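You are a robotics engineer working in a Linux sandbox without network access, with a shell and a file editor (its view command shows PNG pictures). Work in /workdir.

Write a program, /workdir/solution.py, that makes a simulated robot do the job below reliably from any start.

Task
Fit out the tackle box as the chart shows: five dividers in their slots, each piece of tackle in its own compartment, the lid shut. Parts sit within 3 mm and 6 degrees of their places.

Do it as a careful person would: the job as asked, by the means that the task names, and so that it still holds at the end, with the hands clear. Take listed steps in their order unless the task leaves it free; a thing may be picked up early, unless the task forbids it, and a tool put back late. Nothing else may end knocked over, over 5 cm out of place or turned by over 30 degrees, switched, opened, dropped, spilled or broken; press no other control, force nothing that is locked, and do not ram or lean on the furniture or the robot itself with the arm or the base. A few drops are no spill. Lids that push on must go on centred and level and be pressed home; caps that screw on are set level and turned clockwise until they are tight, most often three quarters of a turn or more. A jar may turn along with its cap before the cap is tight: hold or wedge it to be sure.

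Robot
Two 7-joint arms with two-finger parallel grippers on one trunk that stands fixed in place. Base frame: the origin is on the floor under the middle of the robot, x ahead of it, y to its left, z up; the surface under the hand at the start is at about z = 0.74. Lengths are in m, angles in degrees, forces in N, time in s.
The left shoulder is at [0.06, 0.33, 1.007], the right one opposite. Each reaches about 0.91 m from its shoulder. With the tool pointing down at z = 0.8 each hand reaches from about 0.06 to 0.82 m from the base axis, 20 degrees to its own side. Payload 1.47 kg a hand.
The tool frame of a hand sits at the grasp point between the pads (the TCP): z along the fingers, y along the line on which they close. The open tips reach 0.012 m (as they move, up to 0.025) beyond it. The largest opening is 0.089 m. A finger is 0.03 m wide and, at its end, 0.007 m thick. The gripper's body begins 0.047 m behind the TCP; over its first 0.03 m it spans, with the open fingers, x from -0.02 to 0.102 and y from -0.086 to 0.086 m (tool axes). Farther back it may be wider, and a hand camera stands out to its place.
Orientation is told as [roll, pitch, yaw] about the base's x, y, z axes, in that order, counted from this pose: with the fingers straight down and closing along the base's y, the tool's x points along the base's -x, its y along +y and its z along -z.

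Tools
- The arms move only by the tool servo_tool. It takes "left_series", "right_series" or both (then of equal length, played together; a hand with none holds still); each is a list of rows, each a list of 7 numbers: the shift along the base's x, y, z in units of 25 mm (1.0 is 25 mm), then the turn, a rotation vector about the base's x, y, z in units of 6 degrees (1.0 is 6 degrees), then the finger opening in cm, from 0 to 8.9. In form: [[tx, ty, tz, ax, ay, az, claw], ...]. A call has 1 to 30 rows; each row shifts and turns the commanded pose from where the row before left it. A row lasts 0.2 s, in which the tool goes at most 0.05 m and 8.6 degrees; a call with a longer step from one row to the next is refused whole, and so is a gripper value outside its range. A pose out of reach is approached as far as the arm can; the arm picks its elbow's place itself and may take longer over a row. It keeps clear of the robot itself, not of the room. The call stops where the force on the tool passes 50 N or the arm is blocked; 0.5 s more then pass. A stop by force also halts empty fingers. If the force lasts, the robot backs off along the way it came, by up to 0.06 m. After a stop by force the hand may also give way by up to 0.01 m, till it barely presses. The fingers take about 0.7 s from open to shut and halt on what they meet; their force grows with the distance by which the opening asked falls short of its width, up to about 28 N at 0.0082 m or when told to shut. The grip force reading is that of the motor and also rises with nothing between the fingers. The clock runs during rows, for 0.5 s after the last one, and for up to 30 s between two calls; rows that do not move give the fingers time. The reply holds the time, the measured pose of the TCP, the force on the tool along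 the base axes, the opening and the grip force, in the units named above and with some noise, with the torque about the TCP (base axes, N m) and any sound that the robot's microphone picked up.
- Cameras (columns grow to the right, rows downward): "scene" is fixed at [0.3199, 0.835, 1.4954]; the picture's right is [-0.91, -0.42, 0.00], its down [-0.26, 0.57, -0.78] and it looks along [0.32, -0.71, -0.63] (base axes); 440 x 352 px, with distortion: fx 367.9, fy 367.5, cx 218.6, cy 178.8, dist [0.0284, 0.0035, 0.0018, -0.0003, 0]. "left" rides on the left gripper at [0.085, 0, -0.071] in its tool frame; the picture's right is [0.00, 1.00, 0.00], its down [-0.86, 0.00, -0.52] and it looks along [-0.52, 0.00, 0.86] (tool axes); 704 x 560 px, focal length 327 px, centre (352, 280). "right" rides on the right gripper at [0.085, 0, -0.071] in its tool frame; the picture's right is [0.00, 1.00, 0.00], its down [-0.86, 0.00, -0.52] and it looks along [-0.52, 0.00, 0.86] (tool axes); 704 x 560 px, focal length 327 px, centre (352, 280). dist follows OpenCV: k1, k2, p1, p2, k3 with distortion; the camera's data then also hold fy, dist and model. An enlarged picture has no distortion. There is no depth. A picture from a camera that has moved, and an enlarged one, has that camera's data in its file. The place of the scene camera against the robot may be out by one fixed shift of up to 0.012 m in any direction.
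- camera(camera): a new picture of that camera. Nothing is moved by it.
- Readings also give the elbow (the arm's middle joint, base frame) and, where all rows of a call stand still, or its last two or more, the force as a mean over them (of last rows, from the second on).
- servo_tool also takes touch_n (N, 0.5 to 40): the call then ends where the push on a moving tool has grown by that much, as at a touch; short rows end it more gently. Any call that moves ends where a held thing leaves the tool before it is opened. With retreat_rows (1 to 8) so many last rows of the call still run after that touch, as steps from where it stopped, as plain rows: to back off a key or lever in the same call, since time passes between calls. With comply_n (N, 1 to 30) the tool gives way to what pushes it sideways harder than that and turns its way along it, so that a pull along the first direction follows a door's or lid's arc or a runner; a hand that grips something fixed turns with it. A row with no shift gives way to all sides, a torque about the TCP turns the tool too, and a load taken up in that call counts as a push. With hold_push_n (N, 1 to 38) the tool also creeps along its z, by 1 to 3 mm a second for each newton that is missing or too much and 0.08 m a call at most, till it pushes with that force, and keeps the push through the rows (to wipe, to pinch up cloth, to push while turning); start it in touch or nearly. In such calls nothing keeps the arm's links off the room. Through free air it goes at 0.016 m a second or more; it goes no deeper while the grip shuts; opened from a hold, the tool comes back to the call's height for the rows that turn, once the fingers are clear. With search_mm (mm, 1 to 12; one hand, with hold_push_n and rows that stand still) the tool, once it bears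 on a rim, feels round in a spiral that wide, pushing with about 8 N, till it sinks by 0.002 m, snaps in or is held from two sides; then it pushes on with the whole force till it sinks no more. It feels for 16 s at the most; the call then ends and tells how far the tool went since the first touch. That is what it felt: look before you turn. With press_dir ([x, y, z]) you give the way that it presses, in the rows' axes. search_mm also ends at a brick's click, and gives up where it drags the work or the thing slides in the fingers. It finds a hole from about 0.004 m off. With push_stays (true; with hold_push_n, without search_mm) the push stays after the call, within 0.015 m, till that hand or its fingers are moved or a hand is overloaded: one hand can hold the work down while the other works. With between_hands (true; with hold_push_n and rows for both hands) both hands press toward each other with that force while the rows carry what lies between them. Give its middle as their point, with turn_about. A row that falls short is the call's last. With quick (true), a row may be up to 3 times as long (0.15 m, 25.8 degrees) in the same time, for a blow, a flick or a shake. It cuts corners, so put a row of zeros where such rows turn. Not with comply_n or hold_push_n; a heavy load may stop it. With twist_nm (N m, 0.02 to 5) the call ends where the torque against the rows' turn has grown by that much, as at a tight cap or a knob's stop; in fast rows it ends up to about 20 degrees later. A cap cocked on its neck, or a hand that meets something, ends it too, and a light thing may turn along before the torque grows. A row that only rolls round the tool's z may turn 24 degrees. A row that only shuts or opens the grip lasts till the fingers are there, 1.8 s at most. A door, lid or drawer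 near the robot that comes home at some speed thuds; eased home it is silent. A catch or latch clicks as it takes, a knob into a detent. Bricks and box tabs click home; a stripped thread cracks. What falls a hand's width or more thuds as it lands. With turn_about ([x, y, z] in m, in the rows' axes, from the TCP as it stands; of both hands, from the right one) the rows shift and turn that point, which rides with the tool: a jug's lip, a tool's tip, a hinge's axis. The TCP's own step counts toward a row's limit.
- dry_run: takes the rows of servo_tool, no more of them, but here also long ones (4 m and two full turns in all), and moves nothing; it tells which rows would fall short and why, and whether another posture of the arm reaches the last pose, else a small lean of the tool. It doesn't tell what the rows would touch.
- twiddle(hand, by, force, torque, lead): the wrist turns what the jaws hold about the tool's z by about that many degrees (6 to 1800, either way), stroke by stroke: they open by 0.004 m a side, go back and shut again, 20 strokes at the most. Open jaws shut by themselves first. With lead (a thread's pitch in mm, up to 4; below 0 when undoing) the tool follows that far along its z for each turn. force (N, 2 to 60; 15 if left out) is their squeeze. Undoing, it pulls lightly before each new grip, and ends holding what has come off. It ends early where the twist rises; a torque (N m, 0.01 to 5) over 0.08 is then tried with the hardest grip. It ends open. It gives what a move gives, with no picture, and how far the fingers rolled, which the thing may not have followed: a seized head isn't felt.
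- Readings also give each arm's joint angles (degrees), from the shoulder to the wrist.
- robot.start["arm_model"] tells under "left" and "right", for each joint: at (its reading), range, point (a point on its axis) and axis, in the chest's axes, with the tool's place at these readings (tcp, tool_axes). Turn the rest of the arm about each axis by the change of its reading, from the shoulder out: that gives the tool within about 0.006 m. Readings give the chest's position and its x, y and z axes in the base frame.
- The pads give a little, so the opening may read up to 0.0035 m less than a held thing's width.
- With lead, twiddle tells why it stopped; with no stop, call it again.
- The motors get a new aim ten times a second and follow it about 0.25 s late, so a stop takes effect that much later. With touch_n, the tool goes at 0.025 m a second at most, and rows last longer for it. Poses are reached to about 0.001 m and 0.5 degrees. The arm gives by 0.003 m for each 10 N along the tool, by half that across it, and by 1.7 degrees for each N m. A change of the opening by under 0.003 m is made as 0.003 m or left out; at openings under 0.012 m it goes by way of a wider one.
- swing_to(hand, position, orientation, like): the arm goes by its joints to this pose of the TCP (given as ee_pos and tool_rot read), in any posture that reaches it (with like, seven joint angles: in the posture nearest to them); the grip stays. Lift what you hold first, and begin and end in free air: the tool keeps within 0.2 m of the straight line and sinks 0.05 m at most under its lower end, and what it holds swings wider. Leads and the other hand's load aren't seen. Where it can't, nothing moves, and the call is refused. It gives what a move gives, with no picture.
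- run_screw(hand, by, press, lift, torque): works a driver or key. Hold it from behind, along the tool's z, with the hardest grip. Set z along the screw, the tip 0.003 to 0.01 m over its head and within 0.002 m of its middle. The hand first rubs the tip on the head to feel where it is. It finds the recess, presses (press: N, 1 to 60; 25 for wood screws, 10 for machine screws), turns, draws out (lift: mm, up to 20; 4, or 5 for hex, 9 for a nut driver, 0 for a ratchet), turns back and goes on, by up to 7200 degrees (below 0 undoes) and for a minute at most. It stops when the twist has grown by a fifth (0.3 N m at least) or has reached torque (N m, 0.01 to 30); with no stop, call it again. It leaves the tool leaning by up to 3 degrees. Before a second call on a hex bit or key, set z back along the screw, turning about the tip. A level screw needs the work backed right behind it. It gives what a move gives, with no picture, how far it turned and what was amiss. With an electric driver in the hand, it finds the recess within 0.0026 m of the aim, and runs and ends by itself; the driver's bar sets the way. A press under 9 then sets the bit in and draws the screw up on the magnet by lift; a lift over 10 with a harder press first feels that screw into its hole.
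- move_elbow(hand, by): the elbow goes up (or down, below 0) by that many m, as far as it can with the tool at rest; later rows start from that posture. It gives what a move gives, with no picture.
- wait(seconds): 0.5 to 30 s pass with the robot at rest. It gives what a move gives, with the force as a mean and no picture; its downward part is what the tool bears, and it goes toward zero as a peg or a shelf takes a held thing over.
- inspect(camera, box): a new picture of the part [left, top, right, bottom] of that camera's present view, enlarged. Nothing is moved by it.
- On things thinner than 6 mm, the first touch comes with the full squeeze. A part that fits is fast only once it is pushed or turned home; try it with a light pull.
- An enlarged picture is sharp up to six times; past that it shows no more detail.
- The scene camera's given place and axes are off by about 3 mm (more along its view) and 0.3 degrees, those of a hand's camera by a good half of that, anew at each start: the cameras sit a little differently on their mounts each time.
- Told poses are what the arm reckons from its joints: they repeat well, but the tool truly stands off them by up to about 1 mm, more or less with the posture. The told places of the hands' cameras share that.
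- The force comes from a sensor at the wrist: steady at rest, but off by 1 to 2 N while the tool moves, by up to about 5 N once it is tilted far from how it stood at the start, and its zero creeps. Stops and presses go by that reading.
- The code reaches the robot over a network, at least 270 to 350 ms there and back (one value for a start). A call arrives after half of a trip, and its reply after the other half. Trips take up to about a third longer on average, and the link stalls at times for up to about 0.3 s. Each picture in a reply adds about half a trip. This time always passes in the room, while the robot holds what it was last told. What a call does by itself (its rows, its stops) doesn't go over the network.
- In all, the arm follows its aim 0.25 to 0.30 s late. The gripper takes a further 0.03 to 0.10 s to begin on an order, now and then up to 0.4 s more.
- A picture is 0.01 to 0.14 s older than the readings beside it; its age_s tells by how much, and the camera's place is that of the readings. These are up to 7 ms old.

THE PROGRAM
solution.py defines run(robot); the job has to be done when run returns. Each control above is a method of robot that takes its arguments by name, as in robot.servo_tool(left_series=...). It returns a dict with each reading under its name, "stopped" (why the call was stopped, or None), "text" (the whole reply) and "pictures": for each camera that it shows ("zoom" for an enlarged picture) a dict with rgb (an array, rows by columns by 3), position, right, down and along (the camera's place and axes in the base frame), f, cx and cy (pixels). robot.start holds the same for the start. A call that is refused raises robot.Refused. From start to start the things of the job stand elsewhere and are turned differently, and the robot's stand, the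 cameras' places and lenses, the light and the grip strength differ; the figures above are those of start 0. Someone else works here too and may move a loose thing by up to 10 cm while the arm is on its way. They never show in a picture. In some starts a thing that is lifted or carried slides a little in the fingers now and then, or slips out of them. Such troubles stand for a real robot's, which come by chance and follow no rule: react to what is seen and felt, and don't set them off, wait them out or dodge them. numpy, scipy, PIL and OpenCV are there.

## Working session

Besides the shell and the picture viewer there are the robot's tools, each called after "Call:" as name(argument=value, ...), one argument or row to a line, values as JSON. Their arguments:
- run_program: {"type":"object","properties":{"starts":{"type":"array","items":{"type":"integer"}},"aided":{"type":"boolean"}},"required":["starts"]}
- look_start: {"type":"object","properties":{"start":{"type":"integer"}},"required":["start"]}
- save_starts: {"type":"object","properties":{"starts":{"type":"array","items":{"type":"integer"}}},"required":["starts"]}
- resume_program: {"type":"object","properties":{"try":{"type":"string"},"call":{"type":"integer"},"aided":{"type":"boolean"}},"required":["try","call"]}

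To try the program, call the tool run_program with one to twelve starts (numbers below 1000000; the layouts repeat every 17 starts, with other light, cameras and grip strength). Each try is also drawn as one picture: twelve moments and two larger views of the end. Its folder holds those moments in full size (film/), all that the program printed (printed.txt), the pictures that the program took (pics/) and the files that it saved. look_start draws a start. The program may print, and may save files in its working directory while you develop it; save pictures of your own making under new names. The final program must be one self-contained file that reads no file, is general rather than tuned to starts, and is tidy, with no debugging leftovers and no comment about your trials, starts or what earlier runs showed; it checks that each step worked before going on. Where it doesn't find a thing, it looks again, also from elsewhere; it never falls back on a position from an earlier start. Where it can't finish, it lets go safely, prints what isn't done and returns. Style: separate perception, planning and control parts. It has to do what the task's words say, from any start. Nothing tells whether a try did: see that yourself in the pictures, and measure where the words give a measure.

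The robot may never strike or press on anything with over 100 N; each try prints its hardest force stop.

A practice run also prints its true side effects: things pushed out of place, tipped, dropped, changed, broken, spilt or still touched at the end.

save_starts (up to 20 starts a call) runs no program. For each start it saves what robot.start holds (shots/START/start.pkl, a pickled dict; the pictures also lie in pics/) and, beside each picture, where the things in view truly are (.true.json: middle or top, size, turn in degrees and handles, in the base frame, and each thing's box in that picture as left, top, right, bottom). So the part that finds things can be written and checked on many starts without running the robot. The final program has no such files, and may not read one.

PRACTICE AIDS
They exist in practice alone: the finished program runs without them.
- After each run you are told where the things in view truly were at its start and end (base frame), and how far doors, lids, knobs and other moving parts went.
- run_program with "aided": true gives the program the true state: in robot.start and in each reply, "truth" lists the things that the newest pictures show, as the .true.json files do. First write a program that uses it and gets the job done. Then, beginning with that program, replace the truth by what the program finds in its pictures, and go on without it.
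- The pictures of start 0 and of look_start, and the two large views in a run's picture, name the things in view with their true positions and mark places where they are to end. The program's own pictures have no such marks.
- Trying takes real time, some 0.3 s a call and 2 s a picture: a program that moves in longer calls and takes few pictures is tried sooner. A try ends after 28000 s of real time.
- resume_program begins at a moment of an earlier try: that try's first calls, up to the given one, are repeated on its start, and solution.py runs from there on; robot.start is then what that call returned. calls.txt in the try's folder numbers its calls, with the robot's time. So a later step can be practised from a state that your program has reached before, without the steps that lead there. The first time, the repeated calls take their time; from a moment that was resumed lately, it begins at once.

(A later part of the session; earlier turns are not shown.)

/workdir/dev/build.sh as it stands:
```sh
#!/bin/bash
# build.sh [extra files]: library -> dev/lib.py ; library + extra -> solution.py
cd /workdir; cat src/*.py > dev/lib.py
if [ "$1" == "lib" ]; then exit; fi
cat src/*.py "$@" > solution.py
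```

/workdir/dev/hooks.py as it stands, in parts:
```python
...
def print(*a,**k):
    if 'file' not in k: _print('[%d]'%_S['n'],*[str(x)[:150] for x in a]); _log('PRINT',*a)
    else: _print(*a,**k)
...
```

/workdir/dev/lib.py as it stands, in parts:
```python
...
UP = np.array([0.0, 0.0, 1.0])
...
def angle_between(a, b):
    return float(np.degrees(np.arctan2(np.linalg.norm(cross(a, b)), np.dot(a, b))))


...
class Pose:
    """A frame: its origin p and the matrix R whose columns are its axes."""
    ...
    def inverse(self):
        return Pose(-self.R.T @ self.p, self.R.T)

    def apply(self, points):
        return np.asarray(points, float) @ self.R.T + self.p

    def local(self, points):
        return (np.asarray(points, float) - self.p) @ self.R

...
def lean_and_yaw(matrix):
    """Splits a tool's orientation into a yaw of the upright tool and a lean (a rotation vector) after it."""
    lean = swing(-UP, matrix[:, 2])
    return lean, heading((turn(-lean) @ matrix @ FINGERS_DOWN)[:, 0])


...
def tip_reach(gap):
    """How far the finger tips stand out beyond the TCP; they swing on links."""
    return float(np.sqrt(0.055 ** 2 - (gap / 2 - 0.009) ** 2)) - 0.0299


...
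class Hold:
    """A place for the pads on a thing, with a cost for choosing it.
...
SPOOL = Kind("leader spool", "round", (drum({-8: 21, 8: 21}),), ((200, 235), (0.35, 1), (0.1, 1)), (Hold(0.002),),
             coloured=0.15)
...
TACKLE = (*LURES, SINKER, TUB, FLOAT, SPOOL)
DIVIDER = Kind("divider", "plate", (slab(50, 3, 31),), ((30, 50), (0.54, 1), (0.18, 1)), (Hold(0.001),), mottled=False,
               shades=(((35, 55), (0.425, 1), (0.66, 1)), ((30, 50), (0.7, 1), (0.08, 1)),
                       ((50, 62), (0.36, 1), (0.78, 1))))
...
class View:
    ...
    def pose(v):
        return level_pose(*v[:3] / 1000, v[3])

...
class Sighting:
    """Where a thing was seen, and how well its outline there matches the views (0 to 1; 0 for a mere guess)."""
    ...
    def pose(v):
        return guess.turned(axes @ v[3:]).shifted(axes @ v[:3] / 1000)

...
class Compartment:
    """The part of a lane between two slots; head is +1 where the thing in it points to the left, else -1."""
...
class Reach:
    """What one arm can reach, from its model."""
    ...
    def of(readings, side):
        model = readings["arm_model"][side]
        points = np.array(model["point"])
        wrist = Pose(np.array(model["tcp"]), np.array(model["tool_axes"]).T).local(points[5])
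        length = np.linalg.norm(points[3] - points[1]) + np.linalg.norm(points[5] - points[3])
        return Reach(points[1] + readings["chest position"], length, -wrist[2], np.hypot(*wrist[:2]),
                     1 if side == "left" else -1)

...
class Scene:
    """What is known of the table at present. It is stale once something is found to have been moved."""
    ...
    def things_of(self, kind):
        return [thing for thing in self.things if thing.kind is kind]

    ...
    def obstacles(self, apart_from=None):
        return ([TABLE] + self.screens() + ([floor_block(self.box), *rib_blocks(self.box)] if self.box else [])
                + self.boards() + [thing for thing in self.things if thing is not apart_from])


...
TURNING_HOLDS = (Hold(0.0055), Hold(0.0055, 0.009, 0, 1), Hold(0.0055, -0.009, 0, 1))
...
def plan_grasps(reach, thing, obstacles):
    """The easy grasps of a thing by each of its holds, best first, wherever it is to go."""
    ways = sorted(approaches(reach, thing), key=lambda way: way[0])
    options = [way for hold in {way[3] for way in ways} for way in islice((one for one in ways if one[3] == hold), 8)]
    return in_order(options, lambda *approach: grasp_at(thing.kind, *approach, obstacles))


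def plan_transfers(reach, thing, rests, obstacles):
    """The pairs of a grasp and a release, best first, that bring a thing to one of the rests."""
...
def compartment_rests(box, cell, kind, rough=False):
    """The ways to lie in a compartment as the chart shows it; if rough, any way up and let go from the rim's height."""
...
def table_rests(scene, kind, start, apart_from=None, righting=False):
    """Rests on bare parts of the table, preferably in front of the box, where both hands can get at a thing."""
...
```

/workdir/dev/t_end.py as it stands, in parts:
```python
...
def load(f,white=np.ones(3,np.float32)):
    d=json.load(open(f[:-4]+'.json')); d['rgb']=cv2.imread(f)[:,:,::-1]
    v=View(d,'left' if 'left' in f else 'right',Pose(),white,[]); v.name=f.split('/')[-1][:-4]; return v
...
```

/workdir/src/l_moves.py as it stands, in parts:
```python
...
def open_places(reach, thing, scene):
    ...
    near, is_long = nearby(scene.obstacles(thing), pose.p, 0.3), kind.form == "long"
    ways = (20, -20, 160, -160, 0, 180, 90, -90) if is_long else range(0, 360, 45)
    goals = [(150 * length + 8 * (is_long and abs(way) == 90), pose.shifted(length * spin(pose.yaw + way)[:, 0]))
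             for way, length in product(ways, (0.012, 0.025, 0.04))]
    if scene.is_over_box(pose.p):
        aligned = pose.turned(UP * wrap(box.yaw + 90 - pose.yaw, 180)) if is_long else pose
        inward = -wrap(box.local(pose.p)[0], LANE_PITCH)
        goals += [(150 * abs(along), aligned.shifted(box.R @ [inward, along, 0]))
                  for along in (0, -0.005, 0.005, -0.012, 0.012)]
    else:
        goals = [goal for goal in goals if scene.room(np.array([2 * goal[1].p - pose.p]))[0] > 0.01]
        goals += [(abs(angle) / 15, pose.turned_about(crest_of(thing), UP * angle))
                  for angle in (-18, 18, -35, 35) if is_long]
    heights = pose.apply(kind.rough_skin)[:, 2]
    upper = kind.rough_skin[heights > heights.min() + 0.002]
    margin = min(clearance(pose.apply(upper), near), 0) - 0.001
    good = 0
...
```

```bash
cd /workdir; cat src/q_job.py; cat /tmp/sp.py; cat dev/x51.py dev/x52.py dev/x54.py dev/hooks.py
```

```text
# ======================================================================================================================
# The job
# ======================================================================================================================

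FACE_ON, ASLANT = (90, 75, 60), (60, 72, 50, 85)
BOX_STEP = 0.045


class Job:
    """The steps of the task in their order, each tried again after a setback."""

    def __init__(self, robot):
        self.rig = Rig(robot)
        self.scene = Scene()
        self.mover = Mover(self.rig, self.scene)
        self.scout = Scout(self.mover)
        self.handler = Handler(self.scout)
        self.tried = Counter()

    def attempt(self, step, *arguments):
        """What a step gives, or None after a setback."""
        try:
            return step(*arguments)
        except (Setback, ValueError, cv2.error) as setback:
            print(f"Setback: {setback}.")
            self.tried["search"] += isinstance(setback, Lost)
            return None

    def persist(self, step, *arguments, tries=14):
        """Repeats a step until it tells that its aim is met; gives up once a thing is lost or the lid has latched."""
        self.handler.failed.clear()
        self.tried.clear()
        for _ in range(tries):
            if self.rig.clicked and self.scene.chart:
                self.attempt(self.scout.look_at_lid)
            if self.tried["search"] or self.scene.lid <= LID_SHUT:
                break
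            if self.attempt(step, *arguments):
                return True
            self.free_hands()
        return False

    def free_hands(self):
        """Sets down whatever the hands still hold, notes where a lost thing should be looked for, and backs out."""
        for hand in self.rig.hands:
            if hand.load is not None and hand.holds(hand.load.width):
                rests = table_rests(self.scene, hand.load.kind, hand.pose @ hand.load.pose)
                self.attempt(self.handler.put_on_table, hand, rests)
            if hand.load is not None and hand.holds(hand.load.width):
                self.attempt(self.handler.put_down_here, hand)
            if hand.load is not None:
                self.scene.things.append(Sighting(hand.load.kind, (hand.pose @ hand.load.pose).at_height(BOARD_Z)))
                hand.load = None
            self.attempt(self.mover.back_out, hand)

    def get_ready(self):
        self.scout.balance_colours()
        self.scout.find_box()
        self.scout.calibrate(self.rig.left)
        self.scout.read_chart()
        self.scout.survey(self.rig.left, [DIVIDER])
        self.scout.calibrate(self.rig.right)
        self.scout.survey(self.rig.right, TACKLE)
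        return True

    def place(self, thing, rests_in):
        """Brings a thing to one of its rests in the box and gives the hand that did it; None if there's no way."""
        bearings = FACE_ON if thing.kind is DIVIDER else ASLANT
        self.handler.draw_box_near()
        plan = self.handler.choose(thing, rests_in(self.scene.box), bearings)
        if plan is None:
            return None
        hand, grasp, release = plan
        self.handler.pick(hand, thing, grasp)
        self.tried["entry"] += 1
        self.handler.bring_to_box(hand, release, bearings)
        self.handler.put_in_box(hand, rests_in, release)
        return hand

    def set_out(self, thing):
        """Moves a thing to where it lies better for the hands; tells whether there was a way."""
        plans = (self.handler.choose(thing, table_rests(self.scene, thing.kind, thing.pose, thing, righting))
                 for righting in (True, False))
        plan = next(filter(None, plans), None)
        if plan is None:
            return False
        hand, grasp, release = plan
        self.tried["set out"] += 1
        self.handler.pick(hand, thing, grasp)
        self.handler.put_on_table(hand, [release.rest])
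        return True

    def draw_free(self, thing):
        """Draws a thing that can't be gripped where it lies a little way into the open, or the box away from it."""
        for hand in self.scout.hands_for(thing.pose.p):
            if self.handler.drag(hand, thing, list(open_places(hand.reach, thing, self.scene))):
                return
        self.handler.failed.clear()
        thing.views = ()
        if self.scene.is_behind_box(thing.pose.p) and self.scene.is_bare_before_box(BOX_STEP):
            self.handler.draw_box_near(BOX_STEP)
        raise Setback(f"no way to take the {thing.kind.name} was found")

    def tidy(self, thing, cell):
        """Improves how a thing lies in its compartment; tells whether anything was done.

        A thing is taken up and put in anew if it is turned wrongly, if drawing didn't bring it near enough, or if it is
        the float, which only rolls when it is drawn.
        """
        self.tried["tidying"] += 1
        kind, box, count = thing.kind, self.scene.box, self.tried["tidying"]
        if count > (5 if sits_right(thing, box, cell) else 9):
            return False
        neat = neat_pose(thing, box, cell)
        shift, angle = neat.apart(thing.pose)
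        untidy = shift > (0.0018 if count < 3 and kind is not FLOAT else 0.0022) or angle > 4
        stubborn = count % 3 == 0 and shift > PLACE_SHIFT
        anew = not faces_right(thing, box, cell) or (untidy if kind is FLOAT else stubborn)
        if anew and self.place(thing, lambda now: compartment_rests(now, cell, kind)):
            return True
        return untidy and any(self.handler.drag(hand, thing, [(0.0, neat)]) for hand in self.scout.hands_for(neat.p))

    def fit_divider(self, slot):
        """Takes a divider one step toward a slot; tells whether one sits there."""
        scene = self.scene
        if self.tried.pop("entry", 0):
            self.scout.check_slot(slot)
        if slot in scene.seated:
            return True
        thing = self.scout.find(DIVIDER)
        if scene.is_over_box(thing.pose.p):
            self.scout.check_slot(slot, thing.views)
            if slot in scene.seated:
                return True
        hand = self.place(thing, lambda box: slot_rests(box, *slot))
        if hand:
            hand.grip(WIDE_OPEN)
            self.scout.check_slot(slot, self.scout.watch(hand, divider_seat(scene.box, *slot).p, 3.0))
            del self.tried["entry"]
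        elif not self.set_out(thing):
            self.draw_free(thing)
        return slot in scene.seated

    def pack(self, kind, if_easy):
        """Takes a piece of tackle one step toward its compartment; if_easy leaves it where that needs a detour."""
        scene, cell = self.scene, self.scene.chart.compartments[kind]
        thing = self.scout.find(kind)
        if scene.is_packed(kind):
            tidied = self.tidy(thing, cell)
            thing.views = ()
            return not tidied
        if self.place(thing, lambda box: compartment_rests(box, cell, kind)):
            return False
        if if_easy and not scene.is_over_box(thing.pose.p):
            return True
        if not (self.tried["set out"] < 4 and self.set_out(thing)
                or self.place(thing, lambda box: compartment_rests(box, cell, kind, rough=True))):
            self.draw_free(thing)
        return False

    def review(self):
        self.scout.review_box()
        return True

    def shut(self):
        self.scout.look_at_lid()
        if self.scene.lid > LID_SHUT:
            self.handler.draw_box_near()
            self.handler.shut_lid()
            self.scout.look_at_lid()
        return self.scene.lid <= LID_SHUT

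    def do(self):
        scene = self.scene
        if not self.persist(self.get_ready, tries=3):
            return
        for _ in range(2):
            for slot in sorted(scene.chart.slots, key=lambda slot: -slot[1]):
                self.persist(self.fit_divider, slot)
            for if_easy, kind in product((True, False), TACKLE):
                if not scene.is_packed(kind):
                    self.persist(self.pack, kind, if_easy)
            self.persist(self.review, tries=2)
            if not self.missing():
                self.persist(self.shut, tries=5)
                return

    def missing(self):
        """What isn't in its place in the box."""
        scene = self.scene
        if scene.chart is None:
            return ["the dividers", "the tackle"]
        return ([f"the divider in lane {lane + 1}, slot {slot}" for lane, slot in scene.chart.slots
                 if (lane, slot) not in scene.seated]
                + [f"the {kind.name}" for kind in TACKLE if not scene.is_packed(kind)])

    def askew(self):
        """What lies in its compartment but not near enough to its place."""
        scene = self.scene
        return [f"lining up the {kind.name}" for kind in TACKLE if scene.is_packed(kind)
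                and not sits_right(scene.things_of(kind)[0], scene.box, scene.chart.compartments[kind])]

    def finish(self):
        self.free_hands()
        for hand in self.rig.hands:
            self.attempt(self.mover.park, hand)
        undone = self.missing() + self.askew() + (["the lid"] if self.scene.lid > LID_SHUT else [])
        print(f"Not done: {'; '.join(undone)}." if undone else "The tackle box is fitted out and shut.")


def run(robot):
    job = Job(robot)
    try:
        job.do()
    finally:
        job.finish()
import pickle,sys,numpy as np
sys.path.insert(0,'/workdir/dev')
import lib
from lib import *
st=pickle.load(open('/workdir/shots/0/start.pkl','rb')); reach=Reach.of(st,'right')
KN={k.name:k for k in (*TACKLE,DIVIDER)}
def _t(p): return '%s y%.0f l%.0f'%((p.p*1000).round(),lean_and_yaw(p.R)[1],angle_between(p.R[:,2],-UP))
for run,n in (('075_start489',575),('077_start489',74)):
    d=pickle.load(open(f'/workdir/runs/{run}/v{n:03d}.pkl','rb'))
    sc=Scene(box=Pose(*d['box']),board=Pose(*d['board']),rack=Pose(*d['rack']),seated=d['seated'])
    sc.things=[Sighting(KN[n],Pose(p,Rm),mt) for n,p,Rm,mt in d['things'] if n in KN]
    sc.bare={'r':np.full((400,700),0.06)}
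    th=sc.things_of(SPOOL)[0]
    for plays in (PLAYS,((0.003,16),*PLAYS)):
        lib.PLAYS=plays
        print(run,len(plays),(sc.box.local(th.pose.p)-Compartment(0,4,6).middle).round(4))
        for name,rests in (('box',compartment_rests(sc.box,Compartment(0,4,6),SPOOL)),('right',table_rests(sc,SPOOL,th.pose,th,True)),('any',table_rests(sc,SPOOL,th.pose,th,False))):
            for c,(g,r) in islice(plan_transfers(reach,th,rests,sc.obstacles(th)),1):
                i=g.load.pose.inverse(); print('  ',name,round(c),_t(g.tool),(1000*i.apply([0,0,tip_reach(g.load.width)])).round(),i.R[:,2].round(2),round(1000*g.load.width,1),round(1000*g.opening,1),'->',_t(r.tool),'tilt',round(angle_between(r.rest.pose.R[:,2],UP)))

_pk0=Handler.pick
def _pk1(self,hand,thing,grasp):
    g=grasp.load.pose.inverse(); tip=g.apply([0,0,tip_reach(grasp.load.width)])
    _log('PICK',thing.kind.name,'tip in thing',_v(tip*1000),'closing',g.R[:,1].round(2),'along',g.R[:,2].round(2),'w %.1f'%(1000*grasp.load.width),'inbox',self.scene.is_over_box(thing.pose.p),'z %.0f'%(1000*thing.pose.p[2]))
    return _pk0(self,hand,thing,grasp)
Handler.pick=_pk1
_ho=Hand.holds
def _ho1(self,w):
    r=_ho(self,w)
    if not r: _log('  not held: gap',self.gap,'want %.4f'%w)
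    return r
Hand.holds=_ho1

def _restore(job,pk,cal,loose):
    import re,ast
    sc=job.scene; d=_pk.load(open(pk,'rb')); KN={k.name:k for k in (*TACKLE,DIVIDER)}
    sc.box=Pose(*d['box']); sc.board=Pose(*d['board']); sc.rack=Pose(*d['rack']); sc.seated=set(d['seated'])
    sc.things=[Sighting(KN[n],Pose(p,R),m) for n,p,R,m in d['things'] if n in KN and KN[n] not in loose]
def _main(job):
    sc=job.scene
    sc.box=Pose(*map(np.array,BOX)); job.free_hands(); _print('backed out',_t(job.rig.right.pose))
    job.mover.travel(job.rig.right,tool_pose([0.36,-0.14,1.0],-25),WIDE_OPEN)
    job.get_ready()
    sc.seated=set(sc.chart.slots); sc.things=[t for t in sc.things if t.kind in LOOSE]
    for k,c in sc.chart.compartments.items():
        if k not in LOOSE:
            sc.things.append(Sighting(k,k.resting(sc.box@Pose(c.middle,spin(90*c.head)),FLOOR_Z),0.8))
    for k in LOOSE: job.persist(job.pack,k,False)
    job.persist(job.review,tries=2)
    if not job.missing(): job.persist(job.shut,tries=5)

BOX=[[0.6276820377932361, 0.07248845132417711, 0.776], [[0.9892136996253079, 0.14647954285022546, 0.0], [-0.14647954285022546, 0.9892136996253079, 0.0], [0.0, 0.0, 1.0]]]
LOOSE=[SPOOL]

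# ---- dev hooks
import pickle as _pk, time as _tm, traceback as _tb
_S=dict(n=0,truth={},job=None,t0=_tm.time(),div=[],log=open('log.txt','w'),stops=0)
_KEY={'minnow':'minnow','pencil':'pencil','crank':'crank','popper':'popper','sinker':'sinker','bead tub':'tub','float':'float','leader spool':'spool','divider':'yellow divider'}
def _log(*a):
    print('[%d %.0fs]'%(_S['n'],_S['job'].rig.readings['t'] if _S['job'] else 0),*a,file=_S['log'],flush=True)
_print=print
def print(*a,**k):
    if 'file' not in k: _print('[%d]'%_S['n'],*[str(x)[:150] for x in a]); _log('PRINT',*a)
    else: _print(*a,**k)
_call=Rig.call
def _c(self,control,**a):
    _S['n']+=1
    if _S['n']==_S.get('limit',1150): raise KeyboardInterrupt
    r=_call(self,control,**a)
    if r.get('truth') and control in('camera','inspect'):
        _S['last']=r['truth']
    extra=[l[:160] for l in r['text'].split('\n') if control=='servo_tool' and not l.startswith(('left_','right_','chest','t:')) and 'joints allow' not in l and l.strip()]
    if extra: _log('  reply',str(extra)[:130])
    if control=='dry_run' and 'fall short' in r['text']: _log('  dry',r['text'][:200].replace('\n',' '))
    if control=='swing_to': _log('unwound',a['hand'],_v(r[a['hand']+'_joint angles']))
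    return r
Rig.call=_c
_look=Hand.look
def _l(self,at=None,zoom=1.0):
    v=_look(self,at,zoom); sc=_S['job'].scene; v.n=_S['n']; v.truth=_S.get('last')
    if _S.get('keep',True):
        _pk.dump(dict(pic=dict(rgb=(v.rgb*self.white*255).round().astype(np.uint8),position=v.camera.p,right=v.camera.R[:,0],down=v.camera.R[:,1],along=v.camera.R[:,2],f=v.focal,cx=v.centre[0]+.5,cy=v.centre[1]+.5),white=self.white,hands=[(b.pose.p,b.pose.R,b.half) for b in v.hands],truth=v.truth,box=sc.box and (sc.box.p,sc.box.R),side=self.side,seated=set(sc.seated),things=[(t.kind.name,t.pose.p,t.pose.R,t.match) for t in sc.things],tool=(self.pose.p,self.pose.R),load=self.load and (self.load.kind.name,self.load.pose.p,self.load.pose.R,self.load.width),board=sc.board and (sc.board.p,sc.board.R),rack=sc.rack and (sc.rack.p,sc.rack.R)),open('v%03d.pkl'%v.n,'wb'))
    return v
Hand.look=_l
def _tr(kind,p):
    c=[t for t in (_S.get('last') or []) if _KEY[kind.name] in t['name']]
    return min(c,key=lambda t:np.linalg.norm(np.array(t['centre'])-p)) if c else None
def _v(a): return ','.join('%.0f'%x for x in a)
def _err(kind,pose):
    t=_tr(kind,pose.p); tilt=angle_between(pose.R[:,2],UP)
    if not t: return 'at %s y%.0f t%.0f'%(_v(pose.p*1000),pose.yaw,tilt)
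    return 'err %s yaw %.0f tilt %.0f/%s'%(_v((pose.p-t['centre'])*1000),wrap(pose.yaw-t['yaw']-(90 if kind is DIVIDER else 180),180 if kind is DIVIDER else 360) if kind.form!='round' else 0,tilt,t['tilt'])
def _wrap(cls,name,after=None,before=None):
    f=getattr(cls,name); static=isinstance(cls.__dict__[name],staticmethod)
    def g(*a,**k):
        if before: before(*a,**k)
        t=_tm.time(); r=f(*a,**k); _S['dt']=_tm.time()-t
        if after: after(r,*a,**k)
        return r
    setattr(cls,name,staticmethod(g) if static else g)
def _t(p): return '%s y%.0f l%.0f'%(_v(p.p*1000),lean_and_yaw(p.R)[1],angle_between(p.R[:,2],-UP))
def _inbox(s,t):
    if t.kind is DIVIDER or not s.scene.is_over_box(t.pose.p): return ''
    c=s.scene.chart.compartments[t.kind]; return 'OFF %s y%.0f'%(_v((s.scene.box.local(t.pose.p)-c.middle)[:2]*1000),wrap(t.pose.yaw-s.scene.box.yaw-90))
_wrap(Scout,'inspect',lambda r,s,t:_log('inspect',r,t.kind.name,'m%.2f'%t.match,_err(t.kind,t.pose),_inbox(s,t),[v.n for v in t.views]))
_wrap(Scout,'confirm',lambda r,s,h,t:_log('confirm',r,'m%.2f %s'%(t.match,_err(t.kind,t.pose))))
_wrap(Scout,'in_hand',lambda r,s,h:_log('in_hand',r,_err(h.load.kind,h.pose@h.load.pose),'moved %.1fmm %.1fdeg'%(1000*_S['held'].apart(h.load.pose)[0],_S['held'].apart(h.load.pose)[1]),'gap',h.gap),lambda s,h:_S.update(held=h.load.pose))
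_wrap(Scout,'survey',lambda r,s,h,k,w=False:_log('survey',h.side,w,' '.join('%s %.2f'%(t.kind.name[:3],t.match) for t in s.scene.things if t.kind in k),'board',s.scene.board and _v(s.scene.board.p*1000),'rack',s.scene.rack and _v(s.scene.rack.p*1000)))
_wrap(Scout,'calibrate',lambda r,s,h:_log('cal',h.side,h.mount_error.p.round(4),turn_vector(h.mount_error.R).round(2),s.scene.box.p.round(4),round(s.scene.box.yaw,1)))
_wrap(Scout,'read_chart',lambda r,s:_log('chart',s.scene.chart.slots,[(c.lane,c.left,c.head) for c in s.scene.chart.compartments.values()]))
_wrap(Scout,'check_slot',lambda r,s,sl,v=None:_log('slot',sl,sl in s.scene.seated,_err(DIVIDER,divider_seat(s.scene.box,*sl))))
_wrap(Handler,'choose',lambda r,s,t,re,b=():_log('choose',t.kind.name,'%.0fs'%_S['dt'],r and '%s %s open %.0f/%.1f -> %s drop %.0f shift %.0f'%(r[0].side,_t(r[1].tool),1000*r[1].opening,1000*r[1].load.width,_t(r[2].tool),1000*r[2].drop,1000*np.linalg.norm(r[2].shift))))
_wrap(Handler,'pick',lambda r,s,h,t,g:_log('picked gap',h.gap))
_wrap(Handler,'drag',lambda r,s,h,t,g:(print if r else _log)('drag',t.kind.name,r,len(g),_t(h.pose),'%.0fs'%_S['dt']))
_wrap(Handler,'put_on_table',lambda r,s,h,t:print('set down',s.scene.things[-1].kind.name,_v(s.scene.things[-1].pose.p*1000)))
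_wrap(Handler,'let_go',None,lambda s,h,o,d:_log('let go',_t(h.pose),'drop %.0f'%(1000*d),'F',h.reading('ft_force')))
_gr=Hand.grip
def _g(self,gap):
    g=self.gap; _gr(self,gap)
    if _S.get('letting'): _log('   grip',g,'ask %.4f'%gap,'->',self.gap)
Hand.grip=_g
_wrap(Handler,'let_go',lambda r,s,h,o,d:(_S.update(letting=0),_log('   lifted F',h.reading('ft_force'))),lambda *a:_S.update(letting=1))
_wrap(Scout,'look_at_lid',lambda r,s:_log('lid',s.scene.lid,[t.get('now') for t in _S.get('last') or [] if 'lid' in t['name']]))
_mb=Scene.move_box
def _m(self,box):
    if self.box is not None and self.box.apart(box)[0]>0.006: print('box moved',_v((box.p-self.box.p)*1000))
    _mb(self,box)
Scene.move_box=_m
_att=Job.attempt
def _a(self,step,*a):
    def g(*a):
        try: return step(*a)
        except (ValueError,cv2.error): _print(_tb.format_exc()[-700:]); raise
    return _att(self,g,*a)
Job.attempt=_a
def _verdict(job):
    T={}
    for cam in ('scene','left','right'):
        for t in job.rig.call('camera',camera=cam).get('truth') or []: T[t['name'],str(t['centre'])]=t
    T=list(T.values()); b=[t for t in T if t['name']=='tackle box']
    if not b: return
    box=level_pose(*b[0]['centre'][:2],RIM_Z,b[0]['yaw']+90); out=[]
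    for k,c in job.scene.chart.compartments.items():
        for t in T:
            if _KEY[k.name] in t['name']:
                d=(box.local(t['centre'])-c.middle)*1000; out.append('%s %.0f,%.0f,%.0f%s t%d'%(k.name[:3],d[0],d[1],d[2]+33-1000*k.half[2],' y%d'%wrap(t['yaw']+180-box.yaw-90) if k.form=='long' else '',t['tilt']))
    _print('END',' | '.join(out),'lid',[t['now'] for t in T if 'lid' in t['name']])
def _main(job): job.do()
def run(robot):
    job=_S['job']=Job(robot)
    try:
        _main(job)
    except (Exception,KeyboardInterrupt): _print(_tb.format_exc()[-900:])
    finally:
        if job.scene.chart: _verdict(job)
        job.finish()
        _print('calls',_S['n'],'t',job.rig.readings['t'],'real %.0f'%(_tm.time()-_S['t0']))
```

```bash
cd /workdir; sed -n 1,305p src/b_models.py | sed -n 60,305p
```

```text
        """After how many of its lengths each ray from the origin enters the block; infinite where it misses."""
        start, along = self.pose.local(origin), rays @ self.pose.R + 1e-12
        first, second = (-self.half - start) / along, (self.half - start) / along
        near, far = np.minimum(first, second).max(-1), np.maximum(first, second).min(-1)
        return np.where((near <= far) & (near > 0), near, np.inf)

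    def grown(self, margin):
        return Block(self.pose, self.half + margin)

    def corners(self):
        return self.pose.apply(grid([-1, 1], [-1, 1], [-1, 1]) * self.half)

    def surface(self, spacing):
        points = grid(*(np.linspace(-1, 1, int(np.ceil(2 * half / spacing)) + 1) for half in self.half))
        return self.pose.apply(points[np.abs(points).max(1) > 0.999] * self.half)


PAD_HALF = 0.015


def finger_blocks(gap):
    """The fingers in the tool frame: a plate with a narrower bar on its back, which tapers toward the tip."""
    tip, pad = tip_reach(gap), gap / 2
    layers = ((PAD_HALF, 0, 0.0075, 0), (0.009, 0.0075, 0.01, 0.0015), (0.009, 0.01, 0.0137, 0.006))
    return [Block.spanning((-width, side * (pad + inner), tip - low), (width, side * (pad + outer), tip - 0.044))
            for side in (-1, 1) for width, inner, outer, low in layers]


def body_blocks(gap):
    """The rest of the hand in the tool frame: links, housing, wrist and camera."""
    tip, pad, elbow = tip_reach(gap), gap / 2, 0.054 + 0.37 * gap
    blocks = [Block.spanning((-0.027, -0.054, -0.045), (0.027, 0.054, -0.080)),
              Block.spanning((-0.057, -0.050, -0.080), (0.045, 0.050, -0.150)),
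              Block.spanning((-0.050, -0.050, -0.150), (0.050, 0.050, -0.290)),
              Block.spanning((0.045, -0.016, -0.064), (0.104, 0.016, -0.125))]
    for side in (-1, 1):
        blocks += [Block.spanning((-0.015, side * pad, tip - 0.039), (0.015, side * (pad + 0.018), tip - 0.070)),
                   Block.spanning((-0.009, side * pad, tip - 0.049), (0.009, side * (pad + 0.028), tip - 0.070)),
                   Block.spanning((-0.008, side * pad, tip - 0.057), (0.008, side * (pad + 0.038), tip - 0.080)),
                   Block.spanning((-0.008, side * 0.04, tip - 0.066), (0.008, side * elbow, tip - 0.095))]
    return blocks


def hand_blocks(tool, gap):
    return [block.moved(tool) for block in finger_blocks(gap) + body_blocks(gap)]


def floor_block(box):
    return Block.spanning((*-BOX_HALF, -BOX_HEIGHT), (*BOX_HALF, FLOOR_Z - RIM_Z), box)


def wall_blocks(box):
    x, y = BOX_HALF
    spans = [((middle - WALL / 2, -y, -BOX_HEIGHT), (middle + WALL / 2, y, 0))
             for middle in lane_x(np.arange(LANES + 1) - 0.5)]
    spans += [((-x, side * y, -BOX_HEIGHT), (x, side * (y - WALL), 0)) for side in (-1, 1)]
    return [Block.spanning(low, high, box) for low, high in spans]


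def rib_blocks(box):
    """The pairs of ribs that form the slots."""
    return [Block(box @ Pose(np.array([x, y, -BOX_HEIGHT / 2 - 0.001])), np.array([0.0045, 0.004, BOX_HEIGHT / 2]))
            for x, y in grid(lane_x(np.arange(LANES + 1) - 0.5), slot_y(np.arange(1, SLOTS + 1)))]


LID_OPEN, LID_SHUT = 125.0, 2.0
HINGE = np.array([0.084, 0.0, 0.001])
LID_LENGTH, TAB_END = 0.167, 0.180


def lid_frame(box, angle):
    """The lid's frame: the origin on the hinge, the lid along -x."""
    return box @ Pose(HINGE, turn([0, angle, 0]))


def lid_blocks(box, angle=LID_OPEN):
    frame = lid_frame(box, angle)
    return [Block.spanning((0, -BOX_HALF[1], -0.001), (-LID_LENGTH, BOX_HALF[1], 0.003), frame),
            Block.spanning((-LID_LENGTH, -0.02, -0.001), (-TAB_END, 0.02, 0.004), frame)]


def spindle(profile, flatness=1.0):
    """Points on a body along x, from its half widths in mm at places along it."""
    angles = np.linspace(0, 2 * np.pi, 16, endpoint=False)
    return np.array([(x, width * np.cos(angle), flatness * width * np.sin(angle))
                     for x, width in profile.items() for angle in angles]) / 1000


def drum(profile):
    """Points on a body round z, from its radii in mm at heights along it."""
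    angles = np.linspace(0, 2 * np.pi, 32, endpoint=False)
    return np.array([(radius * np.cos(angle), radius * np.sin(angle), z)
                     for z, radius in profile.items() for angle in angles]) / 1000


def slab(*size):
    return grid([-1, 1], [-1, 1], [-1, 1]) * size / 2000


def lure(profile):
    return spindle(profile, 8 / max(profile.values()))


@dataclass(frozen=True)
class Hold:
    """A place for the pads on a thing, with a cost for choosing it.

    The finger tips reach past the thing's middle by the bite. Lengthwise the pads are centred on the place or, with a
    side of -1 or 1, begin there and lie wholly on that side of it.
    """
    bite: float
    place: float = 0.0
    side: int = 0
    cost: float = 0.0


def lure_holds(tails, waist):
    """Fingers fit into a lane only round a lure's thin tail; its waist serves for moving it on the table."""
    return (*(Hold(0.006, place, -1, cost) for place, cost in zip(tails, (0, 1, 8))), Hold(0.0055, waist, 0, 3))


@dataclass(frozen=True, eq=False)
class Kind:
    """A kind of thing: its convex parts, and the ranges of hue, saturation and value of its own colour.

    A long thing has x toward its head or its white stem, a round one z along its axis, a plate y through its faces.
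    A mottled thing shows its colours on at least the coloured share of its outline, round the mark along its x.
    It lies at the pitch. The shades are its colours where it mirrors a lamp or lies in the dark. An eye is given by its
    place along x, how far to either side it may show, and the colour of its ring. Counting lip and eyelets, its middle
    lies at the centre in its x and y.
    """
    name: str
    form: str
    parts: tuple
    colour: tuple
    holds: tuple = ()
    mottled: bool = True
    coloured: float = 0.3
    mark: float = 0.0
    pitch: float = 0.0
    shades: tuple = ()
    eye: tuple = None
    centre: tuple = (0.0, 0.0)

    @cached_property
    def points(self):
        return np.concatenate(self.parts)

    @cached_property
    def half(self):
        return np.abs(self.points).max(0)

    @cached_property
    def faces(self):
        return [np.unique(ConvexHull(part).equations.round(6), axis=0) for part in self.parts]

    @cached_property
    def skin(self):
        """Points about a millimetre apart along all of the thing's edges."""
        edges = [part[[face[corner - 1], face[corner]]] for part in self.parts for face in ConvexHull(part).simplices
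                 for corner in range(3)]
        points = np.concatenate([np.linspace(*edge, int(np.linalg.norm(edge[1] - edge[0]) / 0.001) + 2)
                                 for edge in edges])
        return points[np.unique(points.round(3), axis=0, return_index=True)[1]]

    @cached_property
    def rough_skin(self):
        return self.skin[np.unique(np.round(self.skin / 0.004), axis=0, return_index=True)[1]]

    def resting(self, pose, z):
        """The pose at that height at which the thing's lowest point lies on the level z."""
        return pose.raised(z - pose.apply(self.points)[:, 2].min())


MINNOW = Kind("minnow", "long", (lure({44: 2, 37: 5.5, 29: 8.3, 19: 9.9, 9: 10.2, -1: 9.6, -11: 8.2, -46: 2}),),
              ((100, 150), (0.3, 1), (0.12, 1)), lure_holds((-0.021, -0.015, -0.03), 0.007), centre=(0.0004, 0.0008))
PENCIL = Kind("pencil", "long",
              (lure({46: 2.5, 38: 5.5, 28: 8, 15: 9.6, 0: 10.5, -12: 10.2, -24: 8.6, -35: 6.1, -46: 2}),),
              ((300, 345), (0.16, 1), (0.15, 1)),
              (*lure_holds((-0.022, -0.027, -0.034), -0.003), Hold(0.006, 0.022, 1, 1)),
              eye=(0.034, 0.003, ((15, 75), (0.08, 0.6), (0.1, 1))), centre=(0.0009, 0.0))
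CRANK = Kind("crank", "long",
             (lure({27: 2, 23: 7.5, 16.5: 10.8, 9.5: 12.3, 2.5: 12.5, -6.5: 11, -15.5: 7.5, -27.5: 2}),),
             ((19, 31), (0.62, 1), (0.2, 1)), lure_holds((-0.0055, -0.008, -0.0155), 0.0035),
             shades=(((22, 38), (0.54, 1), (0.88, 1)),), eye=(0.0165, 0.006, ((35, 75), (0.15, 0.55), (0.1, 1))),
             centre=(0.0014, 0.0))
POPPER = Kind("popper", "long", (lure({40: 11, 10: 11.5, 0: 11, -10: 9.3, -20: 7, -40: 2.3}),),
              ((347, 369), (0.42, 1), (0.12, 1)), lure_holds((-0.019, -0.014, -0.027), 0.005), mark=-0.005)
FLOAT = Kind("float", "long", (spindle({27: 1.3, 10: 4.8, -2: 7.5, -10: 8.8, -15: 8.8, -22: 6, -26: 2}),
                               spindle({50: 1.3, 20: 1.3}), spindle({-20: 2, -50: 2})),
             ((6, 20), (0.58, 1), (0.2, 1)),
             (Hold(0.0055, -0.002), Hold(0.0055, -0.009, 0, 0.5), Hold(0.0055, 0.004, 1, 4), Hold(0.0035, 0.013, 1, 8),
              Hold(0.003, 0.016, 1, 12), Hold(0.0026, 0.019, 1, 14), Hold(0.0022, 0.022, 1, 16)),
             coloured=0.18, mark=-0.026, pitch=7.0)
SINKER = Kind("sinker", "round", (drum({-11.5: 9, -3: 11.15, 1: 10.4, 6: 8, 11: 3.5}),),
              ((0, 360), (0, 0.17), (0.1, 0.62)), (Hold(0.0058),), coloured=0.4)
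SINKER_EYELET = 0.015 * UP
TUB = Kind("bead tub", "round", (drum({-11: 12, 5.5: 12}), drum({5.5: 13, 11: 13})), ((240, 290), (0.3, 1), (0.08, 1)),
           (Hold(-0.0062, cost=1), Hold(0.002)), coloured=0.2)
SPOOL = Kind("leader spool", "round", (drum({-8: 21, 8: 21}),), ((200, 235), (0.35, 1), (0.1, 1)), (Hold(0.002),),
             coloured=0.15)
SNUG = (SINKER, CRANK)  # The fingers that hold these fill a lane from wall to wall.
LURES = (MINNOW, PENCIL, CRANK, POPPER)
TACKLE = (*LURES, SINKER, TUB, FLOAT, SPOOL)

DIVIDER = Kind("divider", "plate", (slab(50, 3, 31),), ((30, 50), (0.54, 1), (0.18, 1)), (Hold(0.001),), mottled=False,
               shades=(((35, 55), (0.425, 1), (0.66, 1)), ((30, 50), (0.7, 1), (0.08, 1)),
                       ((50, 62), (0.36, 1), (0.78, 1))))
SHINING_EDGE = ((36, 66), (0.12, 1), (0.6, 1))
DIVIDER_COUNT = 5
DRAWING_HALF = np.array([0.1125, 0.16])
TABLE_WOOD = ((14, 30), (0.12, 0.65), (0.12, 1))
LIGHT_WOOD = ((30, 45), (0.15, 1), (0.15, 1))
BOARD = Kind("tackle board", "board", (slab(220, 230, 12),), LIGHT_WOOD, mottled=False)
RACK = Kind("divider rack", "board", (slab(100, 200, 12),), LIGHT_WOOD, mottled=False)
BOARD_Z = TABLE_Z + 2 * BOARD.half[2]

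TABLE = Block.spanning((0.1, -1.5, 0), (1.5, 1.5, TABLE_Z))
RACK_PITCH, RAIL_HEIGHT = 0.04, 0.008


def board_blocks(board):
    """The tackle board with the rails and pegs of its cradle."""
    top = BOARD.half[2]
    return ([Block(board, BOARD.half)]
            + [Block.spanning((x - 0.002, 0.029, top), (x + 0.002, 0.053, top + 0.005), board) for x in (0.018, 0.038)]
            + [Block.spanning((0.022, y - 0.003, top), (0.036, y + 0.003, top + 0.007), board) for y in (0.007, 0.09)])


def rack_places(rack):
    """The poses in which dividers stand in the rack."""
    return [rack @ Pose(np.array([0, RACK_PITCH * (place - (DIVIDER_COUNT - 1) / 2), RACK.half[2] + DIVIDER.half[2]]))
            for place in range(DIVIDER_COUNT)]


def rack_blocks(rack):
    """The rack with a pair of rails at each place."""
    low = -DIVIDER.half[2]
    return [Block(rack, RACK.half)] + [
        Block.spanning((-0.029, side * 0.0025, low), (0.029, side * 0.0065, low + RAIL_HEIGHT), place)
        for place in rack_places(rack) for side in (-1, 1)]


def divider_seat(box, lane, slot):
    return box @ Pose(np.array([lane_x(lane), slot_y(slot), FLOOR_Z - RIM_Z + DIVIDER.half[2]]))
```

```bash
cd /workdir; grep -n -i "spool" runs/077_start489/log.txt | head -40; ls runs | tail -15
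```

```text
6:[54 1188s] inspect True leader spool m0.87 err -1,1,-1 yaw 0 tilt 46/49 OFF -4,0 y-24 [48, 53]
7:[54 1188s] choose leader spool 0s None
8:[54 1188s] choose leader spool 0s None
9:[54 1188s] choose leader spool 0s None
10:[54 1188s] choose leader spool 0s None
12:[63 1214s] PRINT drag leader spool True 10 553,-18,865 y-0 l1 7s
13:[71 1222s] inspect True leader spool m0.89 err -1,-0,-1 yaw 0 tilt 47/51 OFF -5,-9 y-29 [66, 70]
14:[71 1222s] choose leader spool 2s None
15:[71 1222s] choose leader spool 2s None
16:[72 1222s] choose leader spool 3s right 548,10,795 y-28 l47 open 45/40.5 -> 503,88,792 y-8 l0 drop 0 shift 0
17:[72 1222s] PICK leader spool tip in thing -7,-0,13 closing [0. 1. 0.] along [ 1. -0. -0.] w 40.5 inbox True z 764
23:[83 1255s] PRINT set down leader spool 490,90,760
24:[90 1268s] inspect True leader spool m0.88 err -2,-0,0 yaw 0 tilt 89/90  [86, 90]
25:[90 1268s] choose leader spool 5s None
27:[94 1290s] choose leader spool 6s right 467,91,782 y171 l52 open 60/42.0 -> 469,93,769 y-8 l37 drop 3 shift 0
28:[94 1290s] PICK leader spool tip in thing -6,-0,-1 closing [-0.  1. -0.] along [ 0.6  0.  -0.8] w 42.0 inbox False z 761
34:[105 1320s] PRINT set down leader spool 490,90,748
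35:[111 1328s] inspect True leader spool m0.89 err -1,-0,0 yaw 0 tilt 0/180  [108, 111]
36:[115 1340s] choose leader spool 3s right 486,92,770 y-60 l0 open 60/42.0 -> 561,4,774 y-8 l0 drop 0 shift 0
37:[115 1340s] PICK leader spool tip in thing -0,0,-2 closing [-0.  1.  0.] along [-0. -0. -1.] w 42.0 inbox False z 748
44:[137 1372s] inspect True leader spool m0.88 err -1,0,-0 yaw 0 tilt 0/180 OFF 0,-0 y-82 [132, 136]
074_start483
074_start484
074_start485
075_start486
075_start487
075_start488
075_start489
075_start490
075_start491
075_start492
075_start494
075_start495
075_start500
076_start491
077_start489
```

```bash
cd /workdir; dev/build.sh lib; sed -n 1,58p src/b_models.py; cat > /tmp/sp2.py <<'E'
import pickle,sys,numpy as np
sys.path.insert(0,'/workdir/dev')
import lib
from lib import *
st=pickle.load(open('/workdir/shots/0/start.pkl','rb')); reach=Reach.of(st,'right')
KN={k.name:k for k in (*TACKLE,DIVIDER)}
def _t(p): return '%s y%.0f l%.0f'%((p.p*1000).round(),lean_and_yaw(p.R)[1],angle_between(p.R[:,2],-UP))
T0=TURNING_HOLDS
for run,n in (('075_start489',575),('077_start489',53),('077_start489',70)):
    d=pickle.load(open(f'/workdir/runs/{run}/v{n+4 if n==70 else n:03d}.pkl','rb'))
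    sc=Scene(box=Pose(*d['box']),board=Pose(*d['board']),rack=Pose(*d['rack']),seated=d['seated'])
    sc.things=[Sighting(KN[n],Pose(p,Rm),mt) for n,p,Rm,mt in d['things'] if n in KN]
    sc.bare={'r':np.full((400,700),0.06)}
    th=sc.things_of(SPOOL)[0]
    print(run,(sc.box.local(th.pose.p)-Compartment(0,4,6).middle).round(4),Compartment(0,4,6).half,(sc.box.R.T@th.pose.R[:,2]).round(2))
    for holds in (T0,(Hold(0.002),),(Hold(0.0),),(Hold(-0.003),),(Hold(-0.006),)):
        lib.TURNING_HOLDS=holds
        g=next(plan_grasps(reach,th,sc.obstacles(th)),None)
        print(' hold',holds[0].bite,'grasp',g and (round(g[0]),_t(g[1].tool),round(g[1].opening,4)))
        for name,rests in (('box',compartment_rests(sc.box,Compartment(0,4,6),SPOOL)),('right',table_rests(sc,SPOOL,th.pose,th,True)),('any',table_rests(sc,SPOOL,th.pose,th,False))):
            for c,(g,r) in islice(plan_transfers(reach,th,rests,sc.obstacles(th)),1):
                i=g.load.pose.inverse(); print('  ',name,round(c),_t(g.tool),(1000*i.apply([0,0,tip_reach(g.load.width)])).round(),i.R[:,2].round(2),round(1000*g.load.width,1),round(1000*g.opening,1),'->',_t(r.tool),'tilt',round(angle_between(r.rest.pose.R[:,2],UP)))
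E
python3 /tmp/sp2.py
```

```text
# ======================================================================================================================
# Models of the things and of the hand
# ======================================================================================================================

TABLE_Z = 0.74
WORK_AREA = np.array([[0.15, -0.75], [0.92, 0.6]])
PLACE_SHIFT, PLACE_ANGLE = 0.003, 6.0  # How far a part may sit off its place.

# The box's frame lies in the middle of its rim, x toward the hinge and y to the left.
BOX_HALF = np.array([0.0825, 0.116])
BOX_HEIGHT = 0.036
WALL = 0.003
LANES, SLOTS = 3, 5
LANE_PITCH = (2 * BOX_HALF[0] - WALL) / LANES
SLOT_PITCH = 2 * (BOX_HALF[1] - WALL) / (SLOTS + 1)
RIM_Z = TABLE_Z + BOX_HEIGHT
FLOOR_Z = TABLE_Z + 0.0035


def lane_x(lane):
    """Lanes count from the front."""
    return (lane - (LANES - 1) / 2) * LANE_PITCH


def slot_y(slot):
    """Slots count from 1 at the left; 0 and SLOTS + 1 are the end walls."""
    return ((SLOTS + 1) / 2 - slot) * SLOT_PITCH


WIDE_OPEN = 0.0888
CAMERA = Pose(np.array([0.085, 0.0, -0.071]), turn([0, -31.1, 0]) @ spin(90))


def tip_reach(gap):
    """How far the finger tips stand out beyond the TCP; they swing on links."""
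    return float(np.sqrt(0.055 ** 2 - (gap / 2 - 0.009) ** 2)) - 0.0299


@dataclass(frozen=True, eq=False)
class Block:
    """A cuboid: the pose of its middle and its half sizes."""
    pose: Pose
    half: np.ndarray

    @staticmethod
    def spanning(low, high, frame=Pose()):
        low, high = np.array(low, float), np.array(high, float)
        return Block(frame @ Pose((low + high) / 2), np.abs(high - low) / 2)

    def moved(self, frame):
        return Block(frame @ self.pose, self.half)

    def distance(self, points):
        """How far one point, or each of a list of points, lies outside the block; below 0 inside it."""
        excess = np.ascontiguousarray((np.abs(self.pose.local(points)) - self.half).T)
        return np.sqrt((np.maximum(excess, 0) ** 2).sum(0)) + np.minimum(excess.max(0), 0)

075_start489 [-0.0034  0.0004 -0.0122] [0.0255     0.03691667] [ 0.69 -0.02  0.72]
 hold 0.0055 grasp None
 hold 0.002 grasp None
 hold 0.0 grasp None
 hold -0.003 grasp None
 hold -0.006 grasp None
077_start489 [-0.0042 -0.0002 -0.0097] [0.0255     0.03691667] [ 0.71 -0.    0.71]
 hold 0.0055 grasp None
 hold 0.002 grasp None
 hold 0.0 grasp None
 hold -0.003 grasp None
 hold -0.006 grasp None
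077_start489 [-0.005  -0.009  -0.0117] [0.0255     0.03691667] [ 0.71 -0.15  0.69]
 hold 0.0055 grasp None
 hold 0.002 grasp None
 hold 0.0 grasp None
   any 35 [550.   6. 790.] y153 l53 [ 1. -0. 15.] [-0.99  0.    0.12] 42.0 46.5 -> [488.  92. 786.] y-8 l7 tilt 90
 hold -0.003 grasp None
   right 23 [557.   3. 794.] y142 l28 [14.  0. -1.] [-0.36  0.   -0.93] 41.7 46.2 -> [453.  67. 769.] y-8 l21 tilt 0
   any 23 [557.   3. 794.] y142 l28 [14.  0. -1.] [-0.36  0.   -0.93] 41.7 46.2 -> [453.  67. 769.] y-8 l21 tilt 0
 hold -0.006 grasp None
   right 19 [558.   4. 797.] y-38 l28 [-16.  -0.   1.] [ 0.36 -0.   -0.93] 41.4 48.4 -> [405.  74. 771.] y-8 l21 tilt 0
   any 20 [554.   1. 798.] y155 l35 [ 3. -0. 18.] [-0.99 -0.   -0.17] 40.7 45.2 -> [478.  93. 787.] y-8 l10 tilt 90
```

```bash
cd /workdir; python3 - <<'E'
p='src/l_moves.py'; s=open(p).read()
s=s.replace("for along in (0, -0.005, 0.005, -0.012, 0.012)]","for along in (0, -0.005, 0.005, -0.012, 0.012, -0.016, 0.016)]")
open(p,'w').write(s)
E
dev/build.sh dev/hooks.py dev/x51.py dev/x52.py dev/x54.py; python3 -c "import ast;ast.parse(open('solution.py').read())"
```

```text
(no output)
```

Call:
resume_program(
  try="075_start489",
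  call=561,
  aided=true,
)

```text
start 489: the program ran to its end; ended at 1384 s after 151 calls; force stops 0; side effects: none; picture: runs/078_start489/film.png
truly, at the start (base frame, m): tackle box middle [0.635, 0.07, 0.758], turned -99.0 degrees; yellow divider middle [0.624, 0.396, 0.767], turned -89.0 degrees; yellow divider middle [0.624, 0.356, 0.767], turned -89.0 degrees; yellow divider middle [0.625, 0.316, 0.767], turned -89.0 degrees; yellow divider middle [0.625, 0.276, 0.767], turned -89.0 degrees; yellow divider middle [0.625, 0.236, 0.767], turned -89.0 degrees; green minnow lure middle [0.473, -0.232, 0.748], turned -120.0 degrees; pink pencil lure middle [0.588, -0.162, 0.76], turned -89.0 degrees; orange crank lure middle [0.579, -0.281, 0.76], turned -89.0 degrees; red popper lure middle [0.456, -0.044, 0.748], turned 119.0 degrees; bell sinker middle [0.632, -0.281, 0.763], turned -89.0 degrees; purple bead tub middle [0.702, -0.224, 0.763], turned -108.0 degrees; white float middle [0.709, -0.352, 0.748], turned -145.0 degrees; blue leader spool middle [0.518, -0.333, 0.758], turned 172.0 degrees; tackle board middle [0.614, -0.212, 0.75], turned -89.0 degrees; tackle box lid middle [0.768, 0.05, 0.847], turned to 125.0 degrees (shut 0.0, open 125.0)
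truly, at the end (base frame, m): tackle box middle [0.629, 0.071, 0.758], turned -99.0 degrees; yellow divider middle [0.587, 0.154, 0.759], turned -99.0 degrees; yellow divider middle [0.635, 0.109, 0.759], turned -99.0 degrees; yellow divider middle [0.683, 0.063, 0.759], turned 82.0 degrees; yellow divider middle [0.57, 0.042, 0.759], turned -99.0 degrees; yellow divider middle [0.618, -0.003, 0.759], turned -99.0 degrees; green minnow lure middle [0.691, 0.12, 0.752], turned -98.0 degrees; pink pencil lure middle [0.673, 0.006, 0.752], turned -98.0 degrees; orange crank lure middle [0.641, 0.146, 0.752], turned -99.0 degrees; red popper lure middle [0.626, 0.054, 0.752], turned -97.0 degrees; bell sinker middle [0.616, -0.023, 0.755], turned 128.0 degrees; purple bead tub middle [0.59, 0.174, 0.755], turned 139.0 degrees; white float middle [0.578, 0.098, 0.752], turned -98.0 degrees; blue leader spool middle [0.563, 0.002, 0.752], turned -110.0 degrees; divider board middle [0.625, 0.317, 0.75], turned -89.0 degrees; tackle board middle [0.614, -0.212, 0.75], turned -89.0 degrees
truly, parts that move: tackle box lid turns from 0 (shut) to 125 (open) degrees: 125 at the start, -0 to 125 on the way, -0 at the end
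backed out 550,6,842 y-9 l15
[61] drag leader spool True 13 554,-20,864 y0 l0 7s
[77] drag leader spool True 6 552,14,864 y-180 l0 6s
[93] drag leader spool True 1 560,3,837 y0 l0 6s
[110] drag leader spool True 1 560,4,838 y-180 l0 6s
END min -0,1,1 y1 t0 | pen -0,-0,1 y1 t0 | cra 0,-0,1 y0 t0 | pop -0,2,1 y2 t0 | sin 2,0,0 t0 | bea -1,1,1 t0 | flo -1,-0,0 y1 t19 | lea -0,-2,1 t0 lid []
[151] The tackle box is fitted out and shut.
calls 151 t 1383.5 real 162
```

```bash
cd /workdir; dev/build.sh dev/hooks.py dev/x51.py
```

```text
(no output)
```

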